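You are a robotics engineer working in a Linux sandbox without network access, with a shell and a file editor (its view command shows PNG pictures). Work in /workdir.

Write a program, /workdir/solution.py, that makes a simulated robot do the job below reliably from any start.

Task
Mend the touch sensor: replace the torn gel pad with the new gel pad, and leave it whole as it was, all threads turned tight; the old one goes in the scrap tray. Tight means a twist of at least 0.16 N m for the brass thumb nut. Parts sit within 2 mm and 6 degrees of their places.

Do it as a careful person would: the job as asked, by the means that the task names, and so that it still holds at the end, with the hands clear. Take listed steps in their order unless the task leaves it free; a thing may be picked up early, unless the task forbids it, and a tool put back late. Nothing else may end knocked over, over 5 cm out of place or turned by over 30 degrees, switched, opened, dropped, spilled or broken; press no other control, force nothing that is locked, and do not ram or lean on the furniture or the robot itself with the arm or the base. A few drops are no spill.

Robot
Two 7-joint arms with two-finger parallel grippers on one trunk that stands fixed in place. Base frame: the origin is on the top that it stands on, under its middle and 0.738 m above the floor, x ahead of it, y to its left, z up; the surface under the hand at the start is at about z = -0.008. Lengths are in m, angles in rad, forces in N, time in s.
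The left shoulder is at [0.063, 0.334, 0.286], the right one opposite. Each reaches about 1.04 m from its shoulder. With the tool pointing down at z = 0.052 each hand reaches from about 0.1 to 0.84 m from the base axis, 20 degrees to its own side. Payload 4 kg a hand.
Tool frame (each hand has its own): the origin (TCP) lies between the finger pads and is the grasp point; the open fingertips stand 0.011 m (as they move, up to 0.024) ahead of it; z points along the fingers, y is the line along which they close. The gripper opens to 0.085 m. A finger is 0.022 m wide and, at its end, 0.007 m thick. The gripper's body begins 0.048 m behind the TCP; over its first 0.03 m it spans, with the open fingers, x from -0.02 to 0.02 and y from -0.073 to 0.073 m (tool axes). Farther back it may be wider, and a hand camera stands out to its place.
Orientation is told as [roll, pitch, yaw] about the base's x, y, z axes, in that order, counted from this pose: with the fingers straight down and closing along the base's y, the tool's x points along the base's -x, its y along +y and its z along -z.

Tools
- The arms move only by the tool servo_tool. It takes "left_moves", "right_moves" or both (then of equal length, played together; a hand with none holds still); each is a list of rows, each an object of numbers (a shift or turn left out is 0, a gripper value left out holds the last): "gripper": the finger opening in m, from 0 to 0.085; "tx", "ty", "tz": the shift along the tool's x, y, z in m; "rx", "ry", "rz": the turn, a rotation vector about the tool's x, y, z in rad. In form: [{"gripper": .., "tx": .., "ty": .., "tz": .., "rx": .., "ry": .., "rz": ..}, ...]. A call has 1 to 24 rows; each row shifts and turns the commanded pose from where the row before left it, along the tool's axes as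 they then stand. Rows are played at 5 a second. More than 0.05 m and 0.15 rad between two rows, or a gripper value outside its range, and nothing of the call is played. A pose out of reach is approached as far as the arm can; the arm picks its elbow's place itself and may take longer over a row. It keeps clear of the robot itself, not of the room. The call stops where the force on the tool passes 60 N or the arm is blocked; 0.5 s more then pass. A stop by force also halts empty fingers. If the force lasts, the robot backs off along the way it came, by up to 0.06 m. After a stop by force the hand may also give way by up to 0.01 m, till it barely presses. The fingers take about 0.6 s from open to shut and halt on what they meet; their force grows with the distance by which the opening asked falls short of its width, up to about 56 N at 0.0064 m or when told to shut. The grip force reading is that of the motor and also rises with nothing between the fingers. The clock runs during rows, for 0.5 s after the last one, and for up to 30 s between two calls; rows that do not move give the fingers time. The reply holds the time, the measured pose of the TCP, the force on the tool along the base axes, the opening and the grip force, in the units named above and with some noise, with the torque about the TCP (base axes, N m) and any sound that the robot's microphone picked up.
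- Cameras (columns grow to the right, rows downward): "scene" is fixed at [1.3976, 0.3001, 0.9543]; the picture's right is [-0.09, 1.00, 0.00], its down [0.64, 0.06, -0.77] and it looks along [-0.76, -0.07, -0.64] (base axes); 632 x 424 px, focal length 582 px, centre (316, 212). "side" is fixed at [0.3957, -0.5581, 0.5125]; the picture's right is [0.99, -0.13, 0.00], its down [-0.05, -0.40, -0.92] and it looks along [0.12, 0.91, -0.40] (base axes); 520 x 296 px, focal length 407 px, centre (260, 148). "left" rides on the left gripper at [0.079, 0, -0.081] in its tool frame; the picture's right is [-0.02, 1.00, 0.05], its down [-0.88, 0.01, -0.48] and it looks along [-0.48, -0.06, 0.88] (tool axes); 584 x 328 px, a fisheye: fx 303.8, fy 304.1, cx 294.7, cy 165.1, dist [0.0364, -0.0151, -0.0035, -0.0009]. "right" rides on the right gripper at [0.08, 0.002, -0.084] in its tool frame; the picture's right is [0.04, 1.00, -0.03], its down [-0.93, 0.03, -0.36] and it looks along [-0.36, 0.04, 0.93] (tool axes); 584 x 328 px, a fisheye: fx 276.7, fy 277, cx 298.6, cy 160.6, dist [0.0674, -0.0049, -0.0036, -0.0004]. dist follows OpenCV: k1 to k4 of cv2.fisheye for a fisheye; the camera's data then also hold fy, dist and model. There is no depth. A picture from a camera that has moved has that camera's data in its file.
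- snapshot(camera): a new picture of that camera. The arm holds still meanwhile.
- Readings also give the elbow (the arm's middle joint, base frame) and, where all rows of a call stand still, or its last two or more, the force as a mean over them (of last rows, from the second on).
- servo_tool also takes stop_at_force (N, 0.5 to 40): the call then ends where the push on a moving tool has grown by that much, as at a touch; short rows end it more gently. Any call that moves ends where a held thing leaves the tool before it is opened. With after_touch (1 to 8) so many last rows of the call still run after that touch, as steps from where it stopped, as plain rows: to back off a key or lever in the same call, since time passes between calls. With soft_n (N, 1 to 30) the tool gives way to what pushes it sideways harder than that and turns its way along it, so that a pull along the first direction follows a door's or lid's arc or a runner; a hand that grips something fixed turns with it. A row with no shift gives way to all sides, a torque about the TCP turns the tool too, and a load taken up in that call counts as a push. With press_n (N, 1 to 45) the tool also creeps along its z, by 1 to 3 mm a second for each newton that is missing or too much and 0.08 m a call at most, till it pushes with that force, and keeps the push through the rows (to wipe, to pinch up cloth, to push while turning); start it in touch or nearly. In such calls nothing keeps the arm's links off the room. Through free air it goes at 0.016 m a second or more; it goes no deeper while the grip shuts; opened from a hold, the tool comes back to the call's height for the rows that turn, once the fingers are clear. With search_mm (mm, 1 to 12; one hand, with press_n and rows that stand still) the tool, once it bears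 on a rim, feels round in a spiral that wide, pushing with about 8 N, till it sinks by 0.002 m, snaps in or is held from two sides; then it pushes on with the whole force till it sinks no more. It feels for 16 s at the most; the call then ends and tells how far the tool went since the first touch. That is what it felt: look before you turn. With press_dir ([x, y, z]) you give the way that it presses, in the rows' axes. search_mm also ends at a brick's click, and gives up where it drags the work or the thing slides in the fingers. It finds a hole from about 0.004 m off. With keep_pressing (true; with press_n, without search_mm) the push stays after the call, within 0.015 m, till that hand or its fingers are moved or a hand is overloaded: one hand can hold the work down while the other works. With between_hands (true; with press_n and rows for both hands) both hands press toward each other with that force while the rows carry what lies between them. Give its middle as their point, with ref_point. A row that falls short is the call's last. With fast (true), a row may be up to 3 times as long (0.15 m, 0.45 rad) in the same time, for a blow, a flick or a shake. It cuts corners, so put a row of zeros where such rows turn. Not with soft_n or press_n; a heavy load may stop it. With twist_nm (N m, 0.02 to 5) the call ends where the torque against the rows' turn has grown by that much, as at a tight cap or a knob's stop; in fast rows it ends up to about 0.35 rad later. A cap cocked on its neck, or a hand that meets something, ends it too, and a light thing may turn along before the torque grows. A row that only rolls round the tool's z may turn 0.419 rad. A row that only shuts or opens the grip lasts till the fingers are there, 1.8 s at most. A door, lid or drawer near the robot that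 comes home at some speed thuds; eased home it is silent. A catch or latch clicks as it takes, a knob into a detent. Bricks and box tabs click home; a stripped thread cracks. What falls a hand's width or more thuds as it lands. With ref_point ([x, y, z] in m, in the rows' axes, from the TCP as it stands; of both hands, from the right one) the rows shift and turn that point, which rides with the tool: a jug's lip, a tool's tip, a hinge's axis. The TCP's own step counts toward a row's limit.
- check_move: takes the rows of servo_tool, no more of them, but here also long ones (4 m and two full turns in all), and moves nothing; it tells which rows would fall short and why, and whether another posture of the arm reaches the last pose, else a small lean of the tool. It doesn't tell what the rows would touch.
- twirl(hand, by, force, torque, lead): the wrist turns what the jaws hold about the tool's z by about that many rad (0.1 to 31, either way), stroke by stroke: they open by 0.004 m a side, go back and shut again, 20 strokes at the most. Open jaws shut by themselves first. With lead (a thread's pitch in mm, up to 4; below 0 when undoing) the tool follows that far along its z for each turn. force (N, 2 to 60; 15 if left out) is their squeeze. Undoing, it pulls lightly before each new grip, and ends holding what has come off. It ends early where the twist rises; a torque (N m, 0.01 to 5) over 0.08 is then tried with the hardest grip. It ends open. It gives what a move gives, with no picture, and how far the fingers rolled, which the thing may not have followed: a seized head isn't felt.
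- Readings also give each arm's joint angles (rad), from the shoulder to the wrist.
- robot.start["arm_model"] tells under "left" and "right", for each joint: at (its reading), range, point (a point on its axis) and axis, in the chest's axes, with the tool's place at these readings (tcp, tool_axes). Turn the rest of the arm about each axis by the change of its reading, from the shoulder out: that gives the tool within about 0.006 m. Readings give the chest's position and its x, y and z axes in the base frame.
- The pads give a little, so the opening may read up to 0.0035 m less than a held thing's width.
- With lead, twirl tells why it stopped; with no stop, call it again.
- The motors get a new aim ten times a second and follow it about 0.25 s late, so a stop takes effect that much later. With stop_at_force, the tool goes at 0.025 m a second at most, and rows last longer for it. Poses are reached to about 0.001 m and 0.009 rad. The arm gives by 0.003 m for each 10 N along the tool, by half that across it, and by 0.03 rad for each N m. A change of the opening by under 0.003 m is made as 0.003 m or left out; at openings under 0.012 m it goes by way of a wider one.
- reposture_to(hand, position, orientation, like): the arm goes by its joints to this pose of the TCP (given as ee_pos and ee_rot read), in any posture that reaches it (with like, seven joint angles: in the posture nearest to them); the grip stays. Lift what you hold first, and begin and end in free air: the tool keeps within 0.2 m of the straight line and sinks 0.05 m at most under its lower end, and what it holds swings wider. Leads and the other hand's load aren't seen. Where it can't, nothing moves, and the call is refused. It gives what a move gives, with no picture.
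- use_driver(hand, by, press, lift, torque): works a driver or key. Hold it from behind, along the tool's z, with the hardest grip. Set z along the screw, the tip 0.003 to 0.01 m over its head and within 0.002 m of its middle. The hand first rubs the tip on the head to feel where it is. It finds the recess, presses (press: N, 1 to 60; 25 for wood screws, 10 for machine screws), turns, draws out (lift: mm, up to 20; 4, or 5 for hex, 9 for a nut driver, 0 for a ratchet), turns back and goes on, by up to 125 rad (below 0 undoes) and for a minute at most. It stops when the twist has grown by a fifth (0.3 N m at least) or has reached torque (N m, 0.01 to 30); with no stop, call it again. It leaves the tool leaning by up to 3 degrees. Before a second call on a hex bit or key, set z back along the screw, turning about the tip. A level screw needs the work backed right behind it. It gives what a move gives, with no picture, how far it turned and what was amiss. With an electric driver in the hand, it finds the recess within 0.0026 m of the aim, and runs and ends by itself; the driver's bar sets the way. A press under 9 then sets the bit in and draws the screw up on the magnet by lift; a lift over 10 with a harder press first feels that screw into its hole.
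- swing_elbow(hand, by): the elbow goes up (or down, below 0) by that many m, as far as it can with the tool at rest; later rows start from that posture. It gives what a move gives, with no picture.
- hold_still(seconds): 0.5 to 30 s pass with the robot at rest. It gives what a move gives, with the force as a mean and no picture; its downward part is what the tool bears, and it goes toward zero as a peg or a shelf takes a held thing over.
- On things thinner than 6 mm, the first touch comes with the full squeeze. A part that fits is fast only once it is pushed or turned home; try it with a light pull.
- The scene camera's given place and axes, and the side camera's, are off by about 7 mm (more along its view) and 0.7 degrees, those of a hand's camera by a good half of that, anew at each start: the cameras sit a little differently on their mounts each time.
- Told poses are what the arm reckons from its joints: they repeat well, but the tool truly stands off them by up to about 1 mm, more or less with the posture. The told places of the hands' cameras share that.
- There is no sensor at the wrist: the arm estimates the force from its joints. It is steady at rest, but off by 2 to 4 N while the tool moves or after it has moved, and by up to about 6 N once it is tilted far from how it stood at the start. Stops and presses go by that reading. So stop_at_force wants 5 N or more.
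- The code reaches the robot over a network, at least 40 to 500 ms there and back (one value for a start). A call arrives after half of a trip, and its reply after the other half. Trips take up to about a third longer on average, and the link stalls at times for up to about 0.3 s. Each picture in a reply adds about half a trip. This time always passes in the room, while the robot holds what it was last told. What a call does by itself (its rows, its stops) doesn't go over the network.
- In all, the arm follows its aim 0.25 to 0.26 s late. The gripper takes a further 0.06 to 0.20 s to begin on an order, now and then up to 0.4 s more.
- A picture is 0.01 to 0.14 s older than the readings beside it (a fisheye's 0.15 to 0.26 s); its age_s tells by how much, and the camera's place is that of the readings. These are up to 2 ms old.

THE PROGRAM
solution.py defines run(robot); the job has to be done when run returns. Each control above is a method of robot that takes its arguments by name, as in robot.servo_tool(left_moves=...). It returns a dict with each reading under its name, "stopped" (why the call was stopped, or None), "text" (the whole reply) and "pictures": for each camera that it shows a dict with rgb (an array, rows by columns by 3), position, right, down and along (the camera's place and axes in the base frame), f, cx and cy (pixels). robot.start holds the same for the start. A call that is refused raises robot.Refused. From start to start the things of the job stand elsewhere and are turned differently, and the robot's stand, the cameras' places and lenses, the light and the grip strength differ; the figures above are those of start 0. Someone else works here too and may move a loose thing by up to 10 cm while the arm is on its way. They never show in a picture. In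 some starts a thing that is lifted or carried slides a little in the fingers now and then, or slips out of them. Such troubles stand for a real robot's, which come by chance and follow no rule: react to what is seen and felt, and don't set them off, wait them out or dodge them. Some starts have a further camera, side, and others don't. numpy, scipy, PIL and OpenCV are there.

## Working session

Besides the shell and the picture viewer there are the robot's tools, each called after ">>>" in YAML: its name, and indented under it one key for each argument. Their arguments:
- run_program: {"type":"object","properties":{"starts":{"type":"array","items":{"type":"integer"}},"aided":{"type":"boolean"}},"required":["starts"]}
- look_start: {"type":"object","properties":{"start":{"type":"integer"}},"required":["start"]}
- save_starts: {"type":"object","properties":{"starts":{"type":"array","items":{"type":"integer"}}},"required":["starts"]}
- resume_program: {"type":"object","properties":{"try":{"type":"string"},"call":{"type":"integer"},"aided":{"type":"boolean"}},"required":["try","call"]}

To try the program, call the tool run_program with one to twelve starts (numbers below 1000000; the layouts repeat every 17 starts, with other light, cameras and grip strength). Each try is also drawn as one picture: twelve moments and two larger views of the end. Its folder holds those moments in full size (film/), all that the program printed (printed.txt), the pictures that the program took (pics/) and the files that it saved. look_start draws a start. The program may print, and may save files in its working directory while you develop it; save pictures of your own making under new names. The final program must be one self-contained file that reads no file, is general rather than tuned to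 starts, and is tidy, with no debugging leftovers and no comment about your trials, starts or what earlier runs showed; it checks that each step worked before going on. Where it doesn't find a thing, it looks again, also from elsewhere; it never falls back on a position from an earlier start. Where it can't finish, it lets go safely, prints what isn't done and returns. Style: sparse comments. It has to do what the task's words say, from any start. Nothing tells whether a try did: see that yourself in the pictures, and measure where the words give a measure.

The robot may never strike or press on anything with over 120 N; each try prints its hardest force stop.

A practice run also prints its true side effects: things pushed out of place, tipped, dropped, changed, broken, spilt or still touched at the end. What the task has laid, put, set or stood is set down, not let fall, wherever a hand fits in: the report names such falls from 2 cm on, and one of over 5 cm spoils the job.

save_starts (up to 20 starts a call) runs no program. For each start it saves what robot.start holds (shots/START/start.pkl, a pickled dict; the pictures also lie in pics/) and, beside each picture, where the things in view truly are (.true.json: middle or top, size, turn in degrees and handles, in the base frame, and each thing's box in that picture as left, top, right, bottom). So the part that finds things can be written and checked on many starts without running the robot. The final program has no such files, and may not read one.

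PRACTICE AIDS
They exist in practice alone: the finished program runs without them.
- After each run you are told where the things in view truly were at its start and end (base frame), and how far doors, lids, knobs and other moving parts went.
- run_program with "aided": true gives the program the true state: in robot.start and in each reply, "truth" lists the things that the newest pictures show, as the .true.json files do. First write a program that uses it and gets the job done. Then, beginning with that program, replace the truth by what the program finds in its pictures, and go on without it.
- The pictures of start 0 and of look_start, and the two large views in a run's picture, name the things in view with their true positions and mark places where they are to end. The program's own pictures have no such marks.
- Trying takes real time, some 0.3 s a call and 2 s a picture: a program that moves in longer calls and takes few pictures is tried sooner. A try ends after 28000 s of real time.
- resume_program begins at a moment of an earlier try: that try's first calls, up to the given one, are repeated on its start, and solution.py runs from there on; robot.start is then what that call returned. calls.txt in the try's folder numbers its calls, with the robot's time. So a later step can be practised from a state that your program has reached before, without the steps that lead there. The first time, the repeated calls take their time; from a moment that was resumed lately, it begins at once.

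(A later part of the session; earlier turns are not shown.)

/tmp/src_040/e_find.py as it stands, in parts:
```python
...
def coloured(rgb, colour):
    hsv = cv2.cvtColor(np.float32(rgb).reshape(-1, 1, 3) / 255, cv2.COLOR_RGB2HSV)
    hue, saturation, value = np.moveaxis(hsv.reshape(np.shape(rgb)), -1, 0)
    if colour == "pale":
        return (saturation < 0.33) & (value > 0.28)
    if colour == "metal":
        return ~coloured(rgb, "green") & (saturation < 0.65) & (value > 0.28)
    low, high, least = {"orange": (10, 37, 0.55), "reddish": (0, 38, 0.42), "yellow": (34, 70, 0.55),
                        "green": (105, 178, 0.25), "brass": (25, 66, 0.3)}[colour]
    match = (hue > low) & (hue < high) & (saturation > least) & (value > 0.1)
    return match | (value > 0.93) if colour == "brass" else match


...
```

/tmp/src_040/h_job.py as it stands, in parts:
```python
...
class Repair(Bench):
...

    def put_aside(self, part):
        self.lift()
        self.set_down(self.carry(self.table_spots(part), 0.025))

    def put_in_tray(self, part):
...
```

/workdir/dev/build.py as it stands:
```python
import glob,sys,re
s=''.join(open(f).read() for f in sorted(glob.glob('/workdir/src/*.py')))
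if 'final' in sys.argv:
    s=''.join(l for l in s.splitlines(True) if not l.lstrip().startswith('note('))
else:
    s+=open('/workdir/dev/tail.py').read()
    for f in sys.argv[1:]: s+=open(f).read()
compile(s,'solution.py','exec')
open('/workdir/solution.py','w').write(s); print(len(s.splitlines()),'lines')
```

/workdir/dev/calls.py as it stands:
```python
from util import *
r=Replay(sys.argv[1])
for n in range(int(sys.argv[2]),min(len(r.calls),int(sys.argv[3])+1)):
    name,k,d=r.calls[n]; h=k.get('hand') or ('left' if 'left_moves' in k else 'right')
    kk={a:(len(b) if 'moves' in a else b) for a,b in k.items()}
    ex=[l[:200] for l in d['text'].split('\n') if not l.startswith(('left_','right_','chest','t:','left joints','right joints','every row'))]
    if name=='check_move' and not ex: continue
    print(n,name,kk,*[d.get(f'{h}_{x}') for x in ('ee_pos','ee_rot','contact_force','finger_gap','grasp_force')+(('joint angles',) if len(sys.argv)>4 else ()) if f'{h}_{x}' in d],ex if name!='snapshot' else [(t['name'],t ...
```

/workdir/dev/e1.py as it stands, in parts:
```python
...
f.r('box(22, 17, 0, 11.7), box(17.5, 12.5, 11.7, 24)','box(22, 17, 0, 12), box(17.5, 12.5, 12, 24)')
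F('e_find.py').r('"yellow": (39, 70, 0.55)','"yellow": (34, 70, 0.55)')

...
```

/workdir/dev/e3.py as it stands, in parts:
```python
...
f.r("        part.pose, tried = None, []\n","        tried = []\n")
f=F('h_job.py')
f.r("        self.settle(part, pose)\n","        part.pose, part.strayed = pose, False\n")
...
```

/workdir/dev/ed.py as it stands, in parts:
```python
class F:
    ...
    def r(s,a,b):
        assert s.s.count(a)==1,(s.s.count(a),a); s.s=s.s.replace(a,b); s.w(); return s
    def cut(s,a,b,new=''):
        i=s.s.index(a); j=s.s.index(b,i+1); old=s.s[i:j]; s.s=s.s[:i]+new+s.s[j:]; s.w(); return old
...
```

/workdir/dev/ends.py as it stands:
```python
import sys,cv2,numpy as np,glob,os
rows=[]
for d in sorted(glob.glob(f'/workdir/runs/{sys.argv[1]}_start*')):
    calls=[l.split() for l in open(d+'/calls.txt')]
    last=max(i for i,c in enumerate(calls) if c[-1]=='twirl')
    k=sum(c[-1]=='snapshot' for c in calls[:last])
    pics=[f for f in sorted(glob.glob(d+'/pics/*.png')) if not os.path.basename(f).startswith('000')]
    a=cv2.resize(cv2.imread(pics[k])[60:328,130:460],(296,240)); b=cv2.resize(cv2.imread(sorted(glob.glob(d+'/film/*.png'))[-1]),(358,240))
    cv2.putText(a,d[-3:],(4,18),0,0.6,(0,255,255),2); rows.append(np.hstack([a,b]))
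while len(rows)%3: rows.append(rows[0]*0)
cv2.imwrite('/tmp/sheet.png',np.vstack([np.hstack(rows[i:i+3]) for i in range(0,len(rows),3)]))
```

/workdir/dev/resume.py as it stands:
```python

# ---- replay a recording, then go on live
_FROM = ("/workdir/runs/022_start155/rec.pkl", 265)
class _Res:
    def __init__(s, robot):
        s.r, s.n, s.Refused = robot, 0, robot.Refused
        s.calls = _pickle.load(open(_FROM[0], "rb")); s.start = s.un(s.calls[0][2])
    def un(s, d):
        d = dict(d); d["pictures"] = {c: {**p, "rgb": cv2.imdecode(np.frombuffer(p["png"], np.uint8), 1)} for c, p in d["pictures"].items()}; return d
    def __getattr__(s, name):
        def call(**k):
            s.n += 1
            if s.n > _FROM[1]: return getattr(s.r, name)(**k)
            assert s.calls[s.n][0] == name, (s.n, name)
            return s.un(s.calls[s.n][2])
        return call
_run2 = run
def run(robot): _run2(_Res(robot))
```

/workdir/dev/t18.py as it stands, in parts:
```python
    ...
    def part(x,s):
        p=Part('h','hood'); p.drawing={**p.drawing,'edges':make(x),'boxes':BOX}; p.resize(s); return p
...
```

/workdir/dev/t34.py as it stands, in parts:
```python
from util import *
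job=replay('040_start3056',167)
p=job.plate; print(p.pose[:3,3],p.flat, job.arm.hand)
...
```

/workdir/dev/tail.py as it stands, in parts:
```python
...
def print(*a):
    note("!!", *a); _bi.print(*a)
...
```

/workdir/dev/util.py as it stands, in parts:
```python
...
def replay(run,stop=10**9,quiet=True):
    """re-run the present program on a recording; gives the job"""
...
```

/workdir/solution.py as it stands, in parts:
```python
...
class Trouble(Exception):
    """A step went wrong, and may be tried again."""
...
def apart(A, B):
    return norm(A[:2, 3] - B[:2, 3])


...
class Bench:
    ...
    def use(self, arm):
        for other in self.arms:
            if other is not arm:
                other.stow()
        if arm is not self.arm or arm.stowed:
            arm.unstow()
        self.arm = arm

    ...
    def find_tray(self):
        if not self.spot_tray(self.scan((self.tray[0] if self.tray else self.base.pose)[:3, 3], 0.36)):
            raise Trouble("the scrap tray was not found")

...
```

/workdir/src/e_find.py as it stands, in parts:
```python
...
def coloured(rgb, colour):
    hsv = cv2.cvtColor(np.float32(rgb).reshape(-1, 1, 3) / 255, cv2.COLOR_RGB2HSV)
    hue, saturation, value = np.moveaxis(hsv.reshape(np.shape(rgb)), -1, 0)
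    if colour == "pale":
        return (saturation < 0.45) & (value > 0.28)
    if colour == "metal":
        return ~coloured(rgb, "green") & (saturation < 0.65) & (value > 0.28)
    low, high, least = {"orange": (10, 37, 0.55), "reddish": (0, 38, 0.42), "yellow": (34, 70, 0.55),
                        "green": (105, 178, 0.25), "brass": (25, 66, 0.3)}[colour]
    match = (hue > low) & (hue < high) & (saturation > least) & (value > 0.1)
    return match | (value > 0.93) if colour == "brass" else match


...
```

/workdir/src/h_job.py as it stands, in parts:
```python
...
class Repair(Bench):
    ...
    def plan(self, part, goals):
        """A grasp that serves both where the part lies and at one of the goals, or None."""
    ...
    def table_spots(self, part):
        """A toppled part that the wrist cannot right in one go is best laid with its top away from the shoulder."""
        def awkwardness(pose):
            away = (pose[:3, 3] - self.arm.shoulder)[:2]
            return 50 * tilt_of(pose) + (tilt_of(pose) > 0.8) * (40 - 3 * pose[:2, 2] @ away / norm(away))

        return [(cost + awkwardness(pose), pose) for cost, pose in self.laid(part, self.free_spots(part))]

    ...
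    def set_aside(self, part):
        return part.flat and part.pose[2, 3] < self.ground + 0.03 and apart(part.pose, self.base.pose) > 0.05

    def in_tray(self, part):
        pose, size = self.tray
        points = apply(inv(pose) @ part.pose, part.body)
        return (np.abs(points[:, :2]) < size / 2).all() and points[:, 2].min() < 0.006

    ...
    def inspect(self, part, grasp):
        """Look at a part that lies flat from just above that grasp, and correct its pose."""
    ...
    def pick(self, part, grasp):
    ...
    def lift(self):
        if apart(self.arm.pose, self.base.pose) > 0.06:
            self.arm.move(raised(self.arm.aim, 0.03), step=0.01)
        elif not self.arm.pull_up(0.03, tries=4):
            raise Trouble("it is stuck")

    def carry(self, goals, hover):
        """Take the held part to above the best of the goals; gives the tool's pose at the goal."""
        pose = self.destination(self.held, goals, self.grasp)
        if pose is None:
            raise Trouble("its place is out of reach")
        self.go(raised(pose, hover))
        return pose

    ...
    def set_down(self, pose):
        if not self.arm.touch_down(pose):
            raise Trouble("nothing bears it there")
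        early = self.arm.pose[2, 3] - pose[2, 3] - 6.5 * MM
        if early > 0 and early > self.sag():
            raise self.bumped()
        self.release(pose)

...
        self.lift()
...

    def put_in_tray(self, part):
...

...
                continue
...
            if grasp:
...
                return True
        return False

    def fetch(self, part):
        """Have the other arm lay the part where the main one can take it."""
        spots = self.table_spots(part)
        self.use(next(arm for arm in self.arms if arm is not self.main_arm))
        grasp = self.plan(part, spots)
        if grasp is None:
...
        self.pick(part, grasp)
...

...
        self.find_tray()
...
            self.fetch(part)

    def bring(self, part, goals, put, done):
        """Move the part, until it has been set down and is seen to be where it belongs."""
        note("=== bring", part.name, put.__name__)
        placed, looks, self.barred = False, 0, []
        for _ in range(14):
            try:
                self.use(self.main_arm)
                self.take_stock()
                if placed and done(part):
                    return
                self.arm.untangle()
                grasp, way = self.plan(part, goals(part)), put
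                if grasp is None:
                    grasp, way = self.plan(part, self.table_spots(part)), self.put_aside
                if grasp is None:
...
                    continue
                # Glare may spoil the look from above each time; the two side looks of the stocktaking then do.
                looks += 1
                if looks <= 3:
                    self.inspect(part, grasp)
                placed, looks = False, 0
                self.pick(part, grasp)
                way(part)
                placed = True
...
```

View /tmp/a.png

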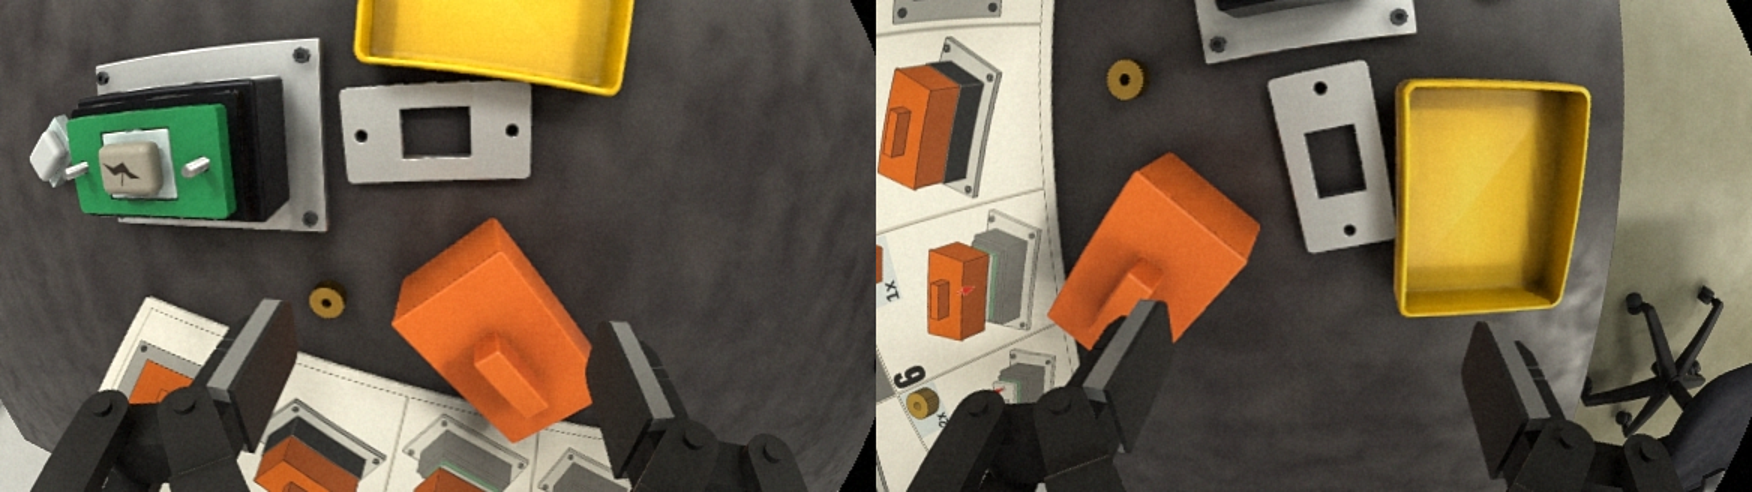

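```bash
cd /workdir/dev && diff -r ../src /tmp/src_040 && echo same && cat > /tmp/e.py <<'EOF'
from ed import F
F('e_find.py').r("(saturation < 0.33) & (value > 0.28)", "(saturation < 0.45) & (value > 0.28)")
f=F('h_job.py')
f.r('''    def put_aside(self, part):
        self.lift()
        self.set_down(self.carry(self.table_spots(part), 0.025))
''','''    def put_aside(self, part, spots=None):
        self.lift()
        self.set_down(self.carry(spots or self.table_spots(part), 0.025))
''')
f.cut('    def fetch(self, part):','    def bring(','''    def make_room(self, part):
        """Lay a loose neighbour farther from the part; tells whether there was one."""
        for other in self.parts[1:]:
            near = 0.11 + other.size[0] / 2
            if other is part or apart(other.pose, part.pose) > near or not self.set_aside(other) or self.in_tray(other):
                continue
            spots = [(cost, spot) for cost, spot in self.table_spots(other) if apart(spot, part.pose) > near + 0.01]
            grasp = self.plan(other, spots)
            if grasp:
                self.inspect(other, grasp)
                self.pick(other, grasp)
                self.put_aside(other, spots)
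                return True
        return False

    def fetch(self, part):
        """Have the other arm lay the part where the main one can take it."""
        spots = self.table_spots(part)
        self.use(next(arm for arm in self.arms if arm is not self.main_arm))
        grasp = self.plan(part, spots)
        if grasp is None:
            part.missed, part.strayed = part.missed + 2 * [part.pose], True
            raise Trouble("it cannot be grasped where it seems to lie")
        self.pick(part, grasp)
        self.put_aside(part, spots)

    def free_up(self, part):
        """For a part that offers no grasp: see if the tray has moved, else shift a neighbour, else change arms."""
        tray = self.tray[0]
        self.find_tray()
        if apart(tray, self.tray[0]) < 0.01 and not self.make_room(part):
            self.fetch(part)

''')
f.r('''                    self.fetch(part)
                    continue''','''                    self.free_up(part)
                    continue''')
EOF
PYTHONPATH=. python3 /tmp/e.py && cd .. && python3 dev/build.py final && python3 dev/lint.py; awk 'length>120' solution.py
cat > dev/t36.py <<'EOF'
from util import *
job=replay('040_start3056',167)
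p=job.plate; job.arm=job.main_arm
for other in job.parts[1:]:
    near=0.11+other.size[0]/2
    print(other.name, round(apart(other.pose,p.pose),3), round(near,3), job.set_aside(other), job.in_tray(other))
    if other is p or apart(other.pose,p.pose)>near or not job.set_aside(other): continue
    spots=[(c,s) for c,s in job.table_spots(other) if apart(s,p.pose)>near+0.01]
    print('   ',len(spots),[(round(c,1),np.round(T[:2,3],3)) for c,T in sorted(spots,key=lambda x:x[0])[:6]])
EOF
cd dev && python3 t36.py
```

```text
same
1767 lines
unused run
clamp plate: stopped in row 10 (left hand): the held thing left the tool; the commanded pose is now the measured one
replay ended 168 check_move
dust hood 0.097 0.174 True False
    48 [(np.float64(2.6), array([0.338, 0.161])), (np.float64(2.6), array([0.338, 0.161])), (np.float64(2.6), array([0.338, 0.161])), (np.float64(2.6), array([0.338, 0.161])), (np.float64(2.7), array([0.338, 0.176])), (np.float64(2.7), array([0.338, 0.176]))]
first thumb nut 0.149 0.122 True False
second thumb nut 0.131 0.122 True False
clamp plate 0.0 0.164 True False
light ring 0.153 0.164 False False
torn gel pad 0.153 0.134 False False
new gel pad 0.297 0.134 True False
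```

```bash
cd /workdir && cp solution.py /tmp/final_041.py && cp -r src /tmp/src_041 && python3 dev/build.py
```

```text
1829 lines
```

>>> run_program:
  starts: [3056,4063,207,208,209,210,211,212,213,214,216,217]

```text
start 3056: the program ran to its end; ended at 1364 s after 369 calls; force stops 0; side effects: none; picture: runs/041_start3056/film.png
truly, at the start (base frame, m): new gel pad middle [0.71, 0.489, 0.009], turned 81.0 degrees; dust hood middle [0.609, 0.386, 0.083], turned 45.0 degrees; scrap tray top [0.54, 0.197, 0.0], turned 37.0 degrees; leaflet middle [0.328, 0.507, 0.139], turned 30.0 degrees; scrap tray middle [0.54, 0.197, 0.011], turned 37.0 degrees
truly, at the end (base frame, m): new gel pad middle [0.609, 0.386, 0.066], turned 45.0 degrees; dust hood middle [0.609, 0.386, 0.083], turned 45.0 degrees; torn gel pad middle [0.54, 0.197, 0.013], turned -22.0 degrees; scrap tray top [0.54, 0.197, 0.0], turned 37.0 degrees
The sensor is mended, and the torn pad is in the scrap tray.
wall 1389

start 4063: the program ran to its end; ended at 1465 s after 385 calls; force stops 0; side effects: none; picture: runs/041_start4063/film.png
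truly, at the start (base frame, m): new gel pad middle [0.598, 0.289, 0.004], turned -59.0 degrees; dust hood middle [0.498, 0.207, 0.074], turned 40.0 degrees; scrap tray top [0.275, 0.183, -0.004], turned 34.0 degrees; leaflet middle [0.444, 0.464, 0.121], turned 38.0 degrees; scrap tray middle [0.275, 0.183, 0.007], turned 34.0 degrees
truly, at the end (base frame, m): new gel pad middle [0.498, 0.207, 0.057], turned 40.0 degrees; dust hood middle [0.498, 0.207, 0.074], turned 40.0 degrees; torn gel pad middle [0.275, 0.183, 0.008], turned -26.0 degrees; scrap tray top [0.275, 0.183, -0.004], turned 34.0 degrees
The sensor is mended, and the torn pad is in the scrap tray.
wall 1646

start 207: the program ran to its end; ended at 1213 s after 365 calls; force stops 0; side effects: none; picture: runs/041_start207/film.png
truly, at the start (base frame, m): new gel pad middle [0.745, 0.34, 0.003], turned 66.0 degrees; dust hood middle [0.59, 0.299, 0.068], turned 41.0 degrees; scrap tray top [0.405, 0.148, -0.004], turned 48.0 degrees; leaflet middle [0.419, 0.449, 0.131], turned 41.0 degrees; scrap tray middle [0.405, 0.148, 0.007], turned 48.0 degrees
truly, at the end (base frame, m): new gel pad middle [0.59, 0.299, 0.053], turned 41.0 degrees; dust hood middle [0.59, 0.299, 0.068], turned 41.0 degrees; torn gel pad middle [0.406, 0.148, 0.008], turned -42.0 degrees; scrap tray top [0.405, 0.148, -0.004], turned 48.0 degrees
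The sensor is mended, and the torn pad is in the scrap tray.
wall 1327

start 208: the program ran to its end; ended at 1564 s after 460 calls; force stops 0; side effects: none; picture: runs/041_start208/film.png
truly, at the start (base frame, m): new gel pad middle [0.601, 0.404, 0.004], turned 54.0 degrees; dust hood middle [0.486, 0.305, 0.068], turned 46.0 degrees; scrap tray top [0.331, 0.193, -0.004], turned 11.0 degrees; leaflet middle [0.362, 0.569, 0.131], turned 41.0 degrees; scrap tray middle [0.331, 0.193, 0.007], turned 11.0 degrees
truly, at the end (base frame, m): new gel pad middle [0.486, 0.306, 0.053], turned 46.0 degrees; dust hood middle [0.486, 0.305, 0.068], turned 46.0 degrees; torn gel pad middle [0.331, 0.194, 0.008], turned -19.0 degrees; scrap tray top [0.331, 0.193, -0.004], turned 11.0 degrees
clamp plate: something is in the hand's way
The sensor is mended, and the torn pad is in the scrap tray.
wall 1733

start 209: the program ran to its end; ended at 1513 s after 382 calls; force stops 0; side effects: none; picture: runs/041_start209/film.png
truly, at the start (base frame, m): new gel pad middle [0.549, 0.465, 0.006], turned 112.0 degrees; dust hood middle [0.447, 0.285, 0.076], turned 47.0 degrees; scrap tray top [0.368, 0.054, -0.002], turned 71.0 degrees; scrap tray middle [0.368, 0.054, 0.008], turned 71.0 degrees; leaflet middle [0.304, 0.542, 0.135], turned 49.0 degrees
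truly, at the end (base frame, m): new gel pad middle [0.447, 0.285, 0.06], turned -133.0 degrees; dust hood middle [0.447, 0.285, 0.076], turned 47.0 degrees; torn gel pad middle [0.368, 0.055, 0.01], turned -49.0 degrees; scrap tray top [0.368, 0.054, -0.002], turned 71.0 degrees
The sensor is mended, and the torn pad is in the scrap tray.
wall 1639

start 210: the program ran to its end; ended at 1325 s after 382 calls; force stops 0; side effects: none; picture: runs/041_start210/film.png
truly, at the start (base frame, m): new gel pad middle [0.672, 0.23, 0.006], turned -131.0 degrees; dust hood middle [0.541, 0.237, 0.07], turned 41.0 degrees; scrap tray top [0.397, 0.063, -0.001], turned 49.0 degrees; leaflet middle [0.4, 0.517, 0.119], turned 56.0 degrees; scrap tray middle [0.397, 0.063, 0.009], turned 49.0 degrees
truly, at the end (base frame, m): new gel pad middle [0.542, 0.237, 0.055], turned -138.0 degrees; dust hood middle [0.541, 0.237, 0.07], turned 41.0 degrees; torn gel pad middle [0.397, 0.062, 0.01], turned -41.0 degrees; scrap tray top [0.397, 0.063, -0.001], turned 49.0 degrees
dust hood: it is not seen where it should be
The sensor is mended, and the torn pad is in the scrap tray.
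wall 1385

start 211: the program ran to its end; ended at 1599 s after 400 calls; force stops 0; side effects: none; picture: runs/041_start211/film.png
truly, at the start (base frame, m): new gel pad middle [0.622, 0.4, 0.01], turned 143.0 degrees; dust hood middle [0.52, 0.268, 0.083], turned 52.0 degrees; scrap tray top [0.458, 0.053, 0.001], turned 71.0 degrees; leaflet middle [0.387, 0.527, 0.137], turned 61.0 degrees; scrap tray middle [0.458, 0.053, 0.011], turned 71.0 degrees
truly, at the end (base frame, m): new gel pad middle [0.52, 0.267, 0.066], turned -128.0 degrees; dust hood middle [0.52, 0.268, 0.083], turned 52.0 degrees; torn gel pad middle [0.458, 0.053, 0.014], turned -50.0 degrees; scrap tray top [0.458, 0.053, 0.001], turned 71.0 degrees
dust hood: stopped in row 10 (left hand): the held thing left the tool; the commanded pose is now the measured one
The sensor is mended, and the torn pad is in the scrap tray.
wall 1720

start 212: the program ran to its end; ended at 1521 s after 422 calls; force stops 0; side effects: none; picture: runs/041_start212/film.png
truly, at the start (base frame, m): new gel pad middle [0.727, 0.504, 0.007], turned -15.0 degrees; dust hood middle [0.547, 0.422, 0.074], turned 51.0 degrees; scrap tray top [0.492, 0.221, -0.001], turned 50.0 degrees; leaflet middle [0.264, 0.556, 0.139], turned 44.0 degrees; scrap tray middle [0.492, 0.221, 0.009], turned 50.0 degrees
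truly, at the end (base frame, m): new gel pad middle [0.547, 0.421, 0.058], turned 51.0 degrees; dust hood middle [0.547, 0.422, 0.074], turned 52.0 degrees; torn gel pad middle [0.494, 0.22, 0.011], turned -10.0 degrees; scrap tray top [0.492, 0.221, -0.001], turned 50.0 degrees
light ring: it is not seen where it should be
The sensor is mended, and the torn pad is in the scrap tray.
wall 1672

start 213: the program ran to its end; ended at 1534 s after 413 calls; force stops 0; side effects: none; picture: runs/041_start213/film.png
truly, at the start (base frame, m): new gel pad middle [0.776, 0.507, 0.002], turned -173.0 degrees; dust hood middle [0.651, 0.345, 0.067], turned 41.0 degrees; scrap tray top [0.501, 0.148, -0.006], turned 18.0 degrees; leaflet middle [0.432, 0.485, 0.126], turned 30.0 degrees; scrap tray middle [0.501, 0.148, 0.004], turned 18.0 degrees
truly, at the end (base frame, m): new gel pad middle [0.651, 0.345, 0.052], turned -139.0 degrees; dust hood middle [0.651, 0.345, 0.067], turned 41.0 degrees; torn gel pad middle [0.501, 0.148, 0.006], turned -13.0 degrees; scrap tray top [0.501, 0.148, -0.006], turned 18.0 degrees
second thumb nut: the fingers missed it
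second thumb nut: the fingers missed it
The sensor is mended, and the torn pad is in the scrap tray.
wall 1725

start 214: the program ran to its end; ended at 1324 s after 359 calls; force stops 0; side effects: none; picture: runs/041_start214/film.png
truly, at the start (base frame, m): new gel pad middle [0.527, 0.596, 0.008], turned 78.0 degrees; dust hood middle [0.575, 0.415, 0.083], turned 52.0 degrees; scrap tray top [0.433, 0.23, -0.001], turned 55.0 degrees; leaflet middle [0.344, 0.618, 0.137], turned 61.0 degrees; scrap tray middle [0.433, 0.23, 0.009], turned 55.0 degrees
truly, at the end (base frame, m): new gel pad middle [0.575, 0.415, 0.065], turned 52.0 degrees; dust hood middle [0.575, 0.415, 0.083], turned 52.0 degrees; torn gel pad middle [0.434, 0.231, 0.012], turned -5.0 degrees; scrap tray top [0.433, 0.23, -0.001], turned 55.0 degrees
The sensor is mended, and the torn pad is in the scrap tray.
wall 1398

start 216: the program ran to its end; ended at 1532 s after 411 calls; force stops 0; side effects: none; picture: runs/041_start216/film.png
truly, at the start (base frame, m): new gel pad middle [0.594, 0.458, 0.007], turned -108.0 degrees; dust hood middle [0.597, 0.287, 0.081], turned 40.0 degrees; scrap tray top [0.436, 0.18, -0.003], turned 52.0 degrees; scrap tray middle [0.436, 0.18, 0.008], turned 52.0 degrees; leaflet middle [0.373, 0.511, 0.133], turned 31.0 degrees
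truly, at the end (base frame, m): new gel pad middle [0.596, 0.287, 0.064], turned -140.0 degrees; dust hood middle [0.597, 0.287, 0.081], turned 40.0 degrees; torn gel pad middle [0.436, 0.181, 0.011], turned -8.0 degrees; scrap tray top [0.436, 0.18, -0.003], turned 52.0 degrees
new gel pad: it is not seen where it should be
The sensor is mended, and the torn pad is in the scrap tray.
wall 1701

start 217: the program ran to its end; ended at 1328 s after 389 calls; force stops 0; side effects: none; picture: runs/041_start217/film.png
truly, at the start (base frame, m): new gel pad middle [0.71, 0.489, 0.009], turned 81.0 degrees; dust hood middle [0.609, 0.386, 0.083], turned 45.0 degrees; scrap tray top [0.54, 0.197, 0.0], turned 37.0 degrees; leaflet middle [0.328, 0.507, 0.139], turned 30.0 degrees; scrap tray middle [0.54, 0.197, 0.011], turned 37.0 degrees
truly, at the end (base frame, m): new gel pad middle [0.609, 0.386, 0.066], turned 45.0 degrees; dust hood middle [0.609, 0.386, 0.083], turned 45.0 degrees; torn gel pad middle [0.541, 0.196, 0.013], turned -23.0 degrees; scrap tray top [0.54, 0.197, 0.0], turned 37.0 degrees
The sensor is mended, and the torn pad is in the scrap tray.
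wall 1400
```

```bash
cd /workdir && tail -14 runs/040_start3056/calls.txt | cut -c1-160; python3 dev/calls.py 040_start3056 163 170 2>&1 | cut -c1-200 | head -30; python3 dev/ends.py 041
```

```text
160 686.3 s check_move
161 689.1 s servo_tool
162 690.7 s servo_tool
163 691.0 s snapshot
164 692.5 s check_move
165 696.0 s servo_tool
166 697.6 s servo_tool
167 697.8 s snapshot
168 711.1 s servo_tool
169 714.3 s reposture_to
170 716.5 s reposture_to
171 718.4 s servo_tool
172 720.0 s servo_tool
173 722.5 s reposture_to
163 snapshot {'camera': 'left'} []
165 servo_tool {'left_moves': 13} [0.4881, 0.2687, 0.1612] [0.002, 0.045, -2.534] [-0.5, -0.9, 0.2] 0.0853 0.2 []
166 servo_tool {'left_moves': 4} [0.4883, 0.2689, 0.1616] [0.002, 0.047, -2.538] [-0.5, -0.3, -0.1] 0.0853 0.0 []
167 snapshot {'camera': 'left'} []
168 servo_tool {'left_moves': 7} [0.4877, 0.2688, 0.4205] [0.003, 0.049, -2.538] [-2.0, -0.3, -1.4] 0.0853 0.0 []
169 reposture_to {'hand': 'left', 'position': [0.542290815961785, 0.2496869653754228, 0.7876690961122312], 'orientation': [0.0, 1.2000000000000002, 2.9765827119433763], 'like': [0.16500994164641689, 0
170 reposture_to {'hand': 'right', 'position': [0.3569051782914077, -0.0031256683720406048, 0.426179360869215], 'orientation': [0.0, 0.19999999999999996, -2.3081869398146893], 'like': [0.8334057137751
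```

View /tmp/sheet.png

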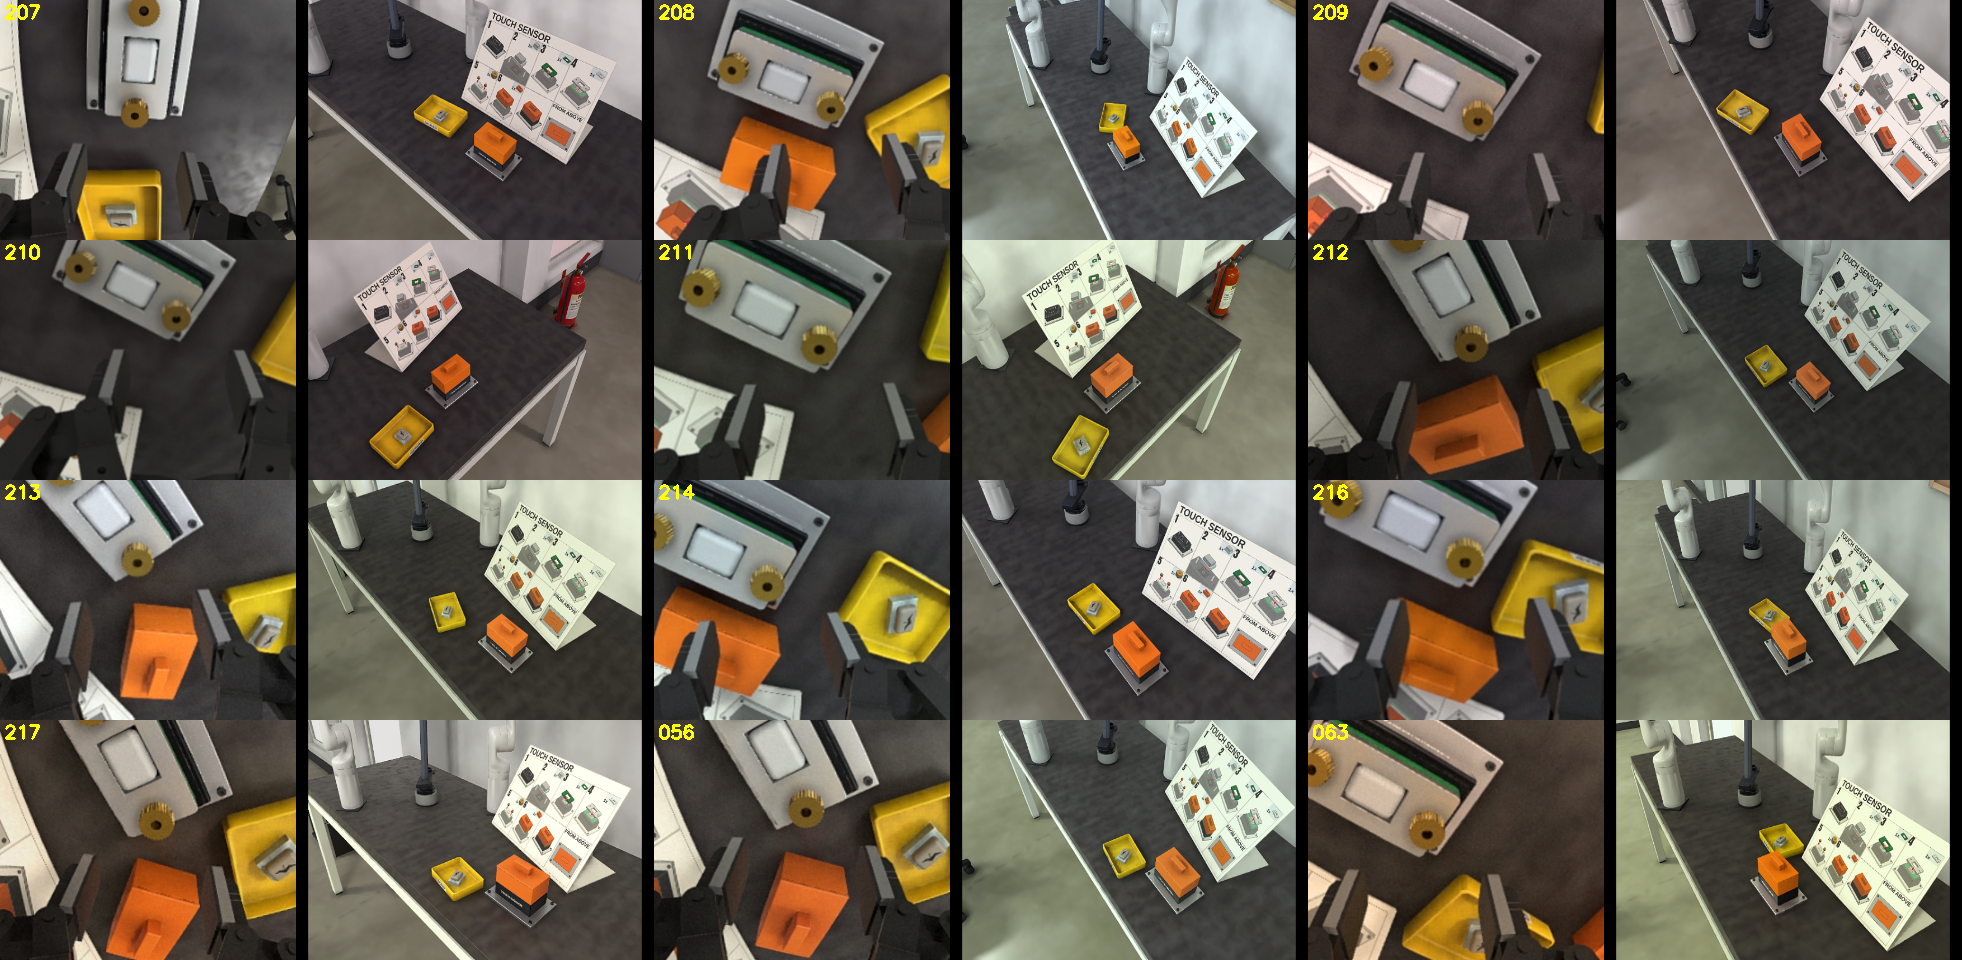

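```bash
cd /workdir && sed -i 's#^_FROM = .*#_FROM = ("/workdir/runs/040_start3056/rec.pkl", 167)#' dev/resume.py && python3 dev/build.py dev/resume.py; for s in 208 213 210 212 216; do echo "== $s"; grep -n -B3 -A6 '!!' runs/041_start$s/log.txt | cut -c1-200 | head -50; done
```

```text
1847 lines
== 208
52-[166  699.9]    touch at 14.5000 [ 0.8 -0.1]
53-[167  701.4]    touch at 14.5000 [ 0.8 -0. ]
54-[168  701.4]    in hand [0.91 0.87 0.83] -0.0000 0.2000
55:[168  701.4] !! clamp plate: something is in the hand's way
56-[175  716.1]    touch at 0.9000 [ 1.5 -0.6]
57-[185  729.8]    likeliest 2 dust hood [((0.99), ([0.3806, 0.3648, 0.0244]), 0), ((0.99), ([0.3806, 0.3648, 0.0244]), 0), ((0.99), ([0.3806, 0.3648, 0.0244]), 0)]
58-[185  729.8]    confirm dust hood [ 0.3804  0.3648 -0.0085] [46.2267  0.    ]
59-[193  744.1]    likeliest 2 first thumb nut []
60-[196  747.9]    likeliest 1 first thumb nut [((0.97), ([ 0.5913,  0.5134, -0.0015]), 0), ((0.68), ([0.56  , 0.3289, 0.0074]), 96), ((0.64), ([0.5513, 0.3378, 0.0108]), 97)]
61-[204  760.2]    likeliest 2 first thumb nut [((0.98), ([ 0.591 ,  0.5133, -0.0009]), 1), ((0.98), ([ 0.591 ,  0.5133, -0.0009]), 1), ((0.98), ([ 0.591 ,  0.5133, -0.001 ]), 1)]
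--
140-[450 1548.6]    press 20 {} [0.4857 0.3054 0.1084]  []
141-[451 1550.8]    press 3 {} [0.4857 0.3054 0.1084]  []
142-[456 1555.3] inspect dust hood [0.97 0.94 0.91] [0.4854 0.3054 0.0364] [0.  0.4 0. ] -0.1000
143:[456 1555.3] !! The sensor is mended, and the torn pad is in the scrap tray.
144-[460 1563.8]    reposture left [-0.096, -0.106, -0.11, 1.004, -0.051, 1.045, 0.031] 
== 213
89-[286  936.7] === bring second thumb nut put_on_seat
90-[293  944.0] inspect second thumb nut [0.97 0.94 0.91] [ 0.5762  0.2538 -0.0101] [-0.2  0.   0. ] 0.0000
91-[297  951.7]    grip 0.0095 0.1000 0.0207 [-0.1 -0.1  0.5] twist 0.0700 0.0000 0.0000 [ 0.  0. 26.]
92:[297  951.7] !! second thumb nut: the fingers missed it
93-[306  963.8]    likeliest 2 second thumb nut [((0.56), ([0.5911, 0.2159, 0.0011]), 94), ((0.52), ([0.59  , 0.2159, 0.0006]), 97), ((0.5), ([0.5903, 0.216 , 0.0006]), 97)]
94-[306  963.8]    confirm second thumb nut [0.5933 0.2214 0.0002] [-108.742   90.   ]
95-[313  980.3]    grip 0.0200 95.7000 0.0141 [ 0.3  0.4 -0.2] twist -0.1100 -0.0000 -0.0000 [-19.   5.   9.]
96:[313  980.3] !! second thumb nut: the fingers missed it
97-[322  992.1]    likeliest 2 second thumb nut [((0.92), ([ 0.59  ,  0.2128, -0.0034]), 5), ((0.91), ([ 0.5901,  0.2127, -0.0034]), 4), ((0.91), ([ 0.5902,  0.2126, -0.0034]), 3)]
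98-[322  992.1]    confirm second thumb nut [ 0.5907  0.2126 -0.0101] [-19.0508   0.    ]
99-[327  997.0] inspect second thumb nut [0.93 0.9  0.87] [ 0.5909  0.2125 -0.0101] [ 0.2 -0.1  0. ] 0.0000
100-[331 1005.2]    grip 0.0200 82.4000 0.0207 [ 0.3  0.1 -0.7] twist 0.4100 0.0000 0.0000 [ 0.  0. 26.]
101-[336 1010.7]    in hand [0.98 0.94 0.9 ] 1.4000 -1.3000
102-[337 1014.8]    touch at 5.6000 [-0.4  0.3]
--
130-[403 1516.9]    press 45 {} [0.6514 0.3444 0.1073]  []
131-[404 1519.2]    press 3 {} [0.6513 0.3444 0.1073]  []
132-[409 1524.3] inspect dust hood [0.93 0.9  0.87] [0.6511 0.344  0.0351] [-0.6 -0.   0. ] -0.0000
133:[409 1524.3] !! The sensor is mended, and the torn pad is in the scrap tray.
134-[412 1530.2]    miss [-0.      0.0001  0.0172] [-0.0013  0.0013  0.0024]
135-[413 1533.9]    reposture left [-0.143, -0.106, -0.086, 1.007, -0.042, 1.04, 0.024] 
== 210
104-[330 1220.7] inspect first thumb nut [0.92 0.89 0.86] [0.5136 0.2123 0.063 ] [ 0. -0.  0.] -0.0000
105-[330 1220.7] === bring dust hood put_on_seat
106-[335 1225.3] inspect dust hood [ 0.   -0.03 -0.05] [ 0.5717  0.4018 -0.0056] [-0.  0.  0.] 0.0000
107:[335 1225.3] !! dust hood: it is not seen where it should be
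108-[344 1242.0]    likeliest 2 dust hood []
109-[347 1249.4]    likeliest 1 dust hood [((0.99), ([0.6632, 0.4252, 0.0259]), 0), ((0.99), ([0.6632, 0.4252, 0.0259]), 0), ((0.99), ([0.6632, 0.4252, 0.0259]), 0)]
110-[355 1271.4]    likeliest 2 dust hood [((0.84), ([0.6634, 0.4256, 0.0264]), 1), ((0.84), ([0.6634, 0.4256, 0.0264]), 1), ((0.84), ([0.6634, 0.4256, 0.0264]), 1)]
111-[355 1271.4]    confirm dust hood [ 0.6632  0.4256 -0.0056] [-2.324  0.   ]
112-[360 1279.5] inspect dust hood [0.99 0.96 0.93] [ 0.6631  0.4255 -0.0056] [-0.1 -0.1  0. ] 0.2000
113-[363 1286.6]    grip 0.0147 76.3000 0.0148 [ 0.5 -0.2  0. ] twist -0.1900 0.0000 0.0000 [ 0.  0. 72.]
--
118-[372 1307.5]    press 34 {} [0.542  0.2376 0.1099]  []
119-[373 1309.9]    press 3 {} [0.5419 0.2376 0.1099]  []
120-[378 1315.5] inspect dust hood [0.96 0.93 0.9 ] [0.5418 0.2366 0.0389] [-0.1 -0.7  0. ] -0.3000
121:[378 1315.5] !! The sensor is mended, and the torn pad is in the scrap tray.
122-[382 1324.6]    reposture left [0.194, -0.108, 0.009, 1.005, -0.014, 1.044, 0.009] 
== 212
76-[242  828.9] inspect new gel pad [1.   0.97 0.94] [0.5474 0.4214 0.0465] [-0.3 -0.3  0. ] -0.2000
77-[242  828.9] === bring light ring put_on_seat
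78-[248  833.9] inspect light ring [0.08 0.05 0.01] [ 0.6191  0.3306 -0.005 ] [-1.8  2.6  0. ] -0.5000
79:[248  833.9] !! light ring: it is not seen where it should be
80-[258  849.2]    likeliest 2 light ring [((0.92), ([ 0.6472,  0.3789, -0.    ]), 1), ((0.86), ([0.6473, 0.379 , 0.0006]), 2)]
81-[258  849.2]    confirm light ring [ 0.6471  0.3791 -0.005 ] [51.2813  0.    ]
82-[264  861.6] inspect light ring [0.9  0.87 0.84] [ 0.6471  0.3794 -0.005 ] [0.3 0.1 0. ] 0.1000
83-[268  869.1]    grip 0.0264 31.8000 0.0267 [-0.4  0.   0.4] twist -0.7100 0.0000 0.0000 [-35.   0.  25.]
84-[273  878.4]    touch at 0.2000 [ 0.5 -0.3]
85-[278  882.7] inspect light ring [0.9  0.87 0.84] [ 0.623   0.3308 -0.005 ] [ 0.3 -0.1  0. ] -0.1000
--
134-[412 1505.7]    press 34 {} [0.5471 0.4221 0.113 ]  []
135-[413 1507.9]    press 3 {} [0.547  0.4221 0.113 ]  []
136-[418 1513.1] inspect dust hood [0.94 0.91 0.88] [0.5472 0.4209 0.0412] [-0.5 -0.5  0. ] 0.6000
137:[418 1513.1] !! The sensor is mended, and the torn pad is in the scrap tray.
138-[422 1521.1]    reposture left [-0.445, -0.106, -0.195, 1.002, -0.079, 1.044, 0.044] 
== 216
72-[226  848.7] tray [ 0.4355  0.1813 -0.0032] 51.8214 [0.1631 0.108 ]
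73-[226  848.7] === bring new gel pad put_on_seat
74-[233  857.1] inspect new gel pad [ 0.   -0.03 -0.06] [ 0.5941  0.4578 -0.0062] [0. 0. 0.] 0.0000
75:[233  857.1] !! new gel pad: it is not seen where it should be
76-[243  872.9]    likeliest 2 new gel pad []
77-[246  878.7]    likeliest 1 new gel pad [((0.99), ([0.6432, 0.4333, 0.0096]), 7), ((0.99), ([0.6431, 0.4337, 0.0094]), 13), ((0.99), ([0.6433, 0.4336, 0.0094]), 5)]
78-[254  898.9]    likeliest 2 new gel pad [((0.93), ([0.6443, 0.4332, 0.0061]), 2), ((0.92), ([0.6443, 0.4332, 0.0059]), 2), ((0.92), ([0.6443, 0.4332, 0.0059]), 2)]
79-[254  898.9]    confirm new gel pad [ 0.644   0.4333 -0.0072] [72.3602  0.    ]
80-[259  904.3] inspect new gel pad [1.   0.97 0.94] [ 0.6437  0.4327 -0.0072] [-0.6  0.1  0. ] 0.0000
81-[263  912.2]    grip 0.0364 74.2000 0.0366 [-0.5  0.  -0.2] twist 1.0900 -0.0000 -0.0000 [ 0.  0. 28.]
--
131-[401 1516.8]    press 45 {} [0.5965 0.2874 0.1215]  []
132-[402 1519.0]    press 3 {} [0.5964 0.2875 0.1215]  []
133-[407 1523.6] inspect dust hood [0.95 0.79 0.64] [0.5964 0.2873 0.0444] [-0.4 -0.1  0. ] -0.0000
134:[407 1523.6] !! The sensor is mended, and the torn pad is in the scrap tray.
135-[411 1531.7]    reposture left [-0.024, -0.108, -0.073, 1.005, -0.035, 1.044, 0.017] 
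```

>>> resume_program:
  try: "040_start3056"
  call: 167

```text
start 3056: the program ran to its end; ended at 1827 s after 423 calls; force stops 0; side effects: none; picture: runs/042_start3056/film.png
truly, at the start (base frame, m): new gel pad middle [0.71, 0.489, 0.009], turned 81.0 degrees; dust hood middle [0.609, 0.386, 0.083], turned 45.0 degrees; scrap tray top [0.54, 0.197, 0.0], turned 37.0 degrees; leaflet middle [0.328, 0.507, 0.139], turned 30.0 degrees; scrap tray middle [0.54, 0.197, 0.011], turned 37.0 degrees
truly, at the end (base frame, m): new gel pad middle [0.609, 0.386, 0.066], turned 45.0 degrees; dust hood middle [0.609, 0.386, 0.083], turned 45.0 degrees; torn gel pad middle [0.549, 0.188, 0.013], turned -20.0 degrees; scrap tray top [0.55, 0.187, 0.0], turned 41.0 degrees
clamp plate: stopped in row 10 (left hand): the held thing left the tool; the commanded pose is now the measured one
clamp plate: it is not seen where it should be
light ring: stopped in row 6 (left hand): the held thing left the tool; the commanded pose is now the measured one
clamp plate: stopped in row 8 (left hand): the held thing left the tool; the commanded pose is now the measured one
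clamp plate: stopped in row 4 (left hand): the held thing left the tool; the commanded pose is now the measured one
clamp plate: stopped in row 1 (left hand): the held thing left the tool; the commanded pose is now the measured one
clamp plate: stopped in row 4 (left hand): the held thing left the tool; the commanded pose is now the measured one
The sensor is mended, and the torn pad is in the scrap tray.
wall 1736
```

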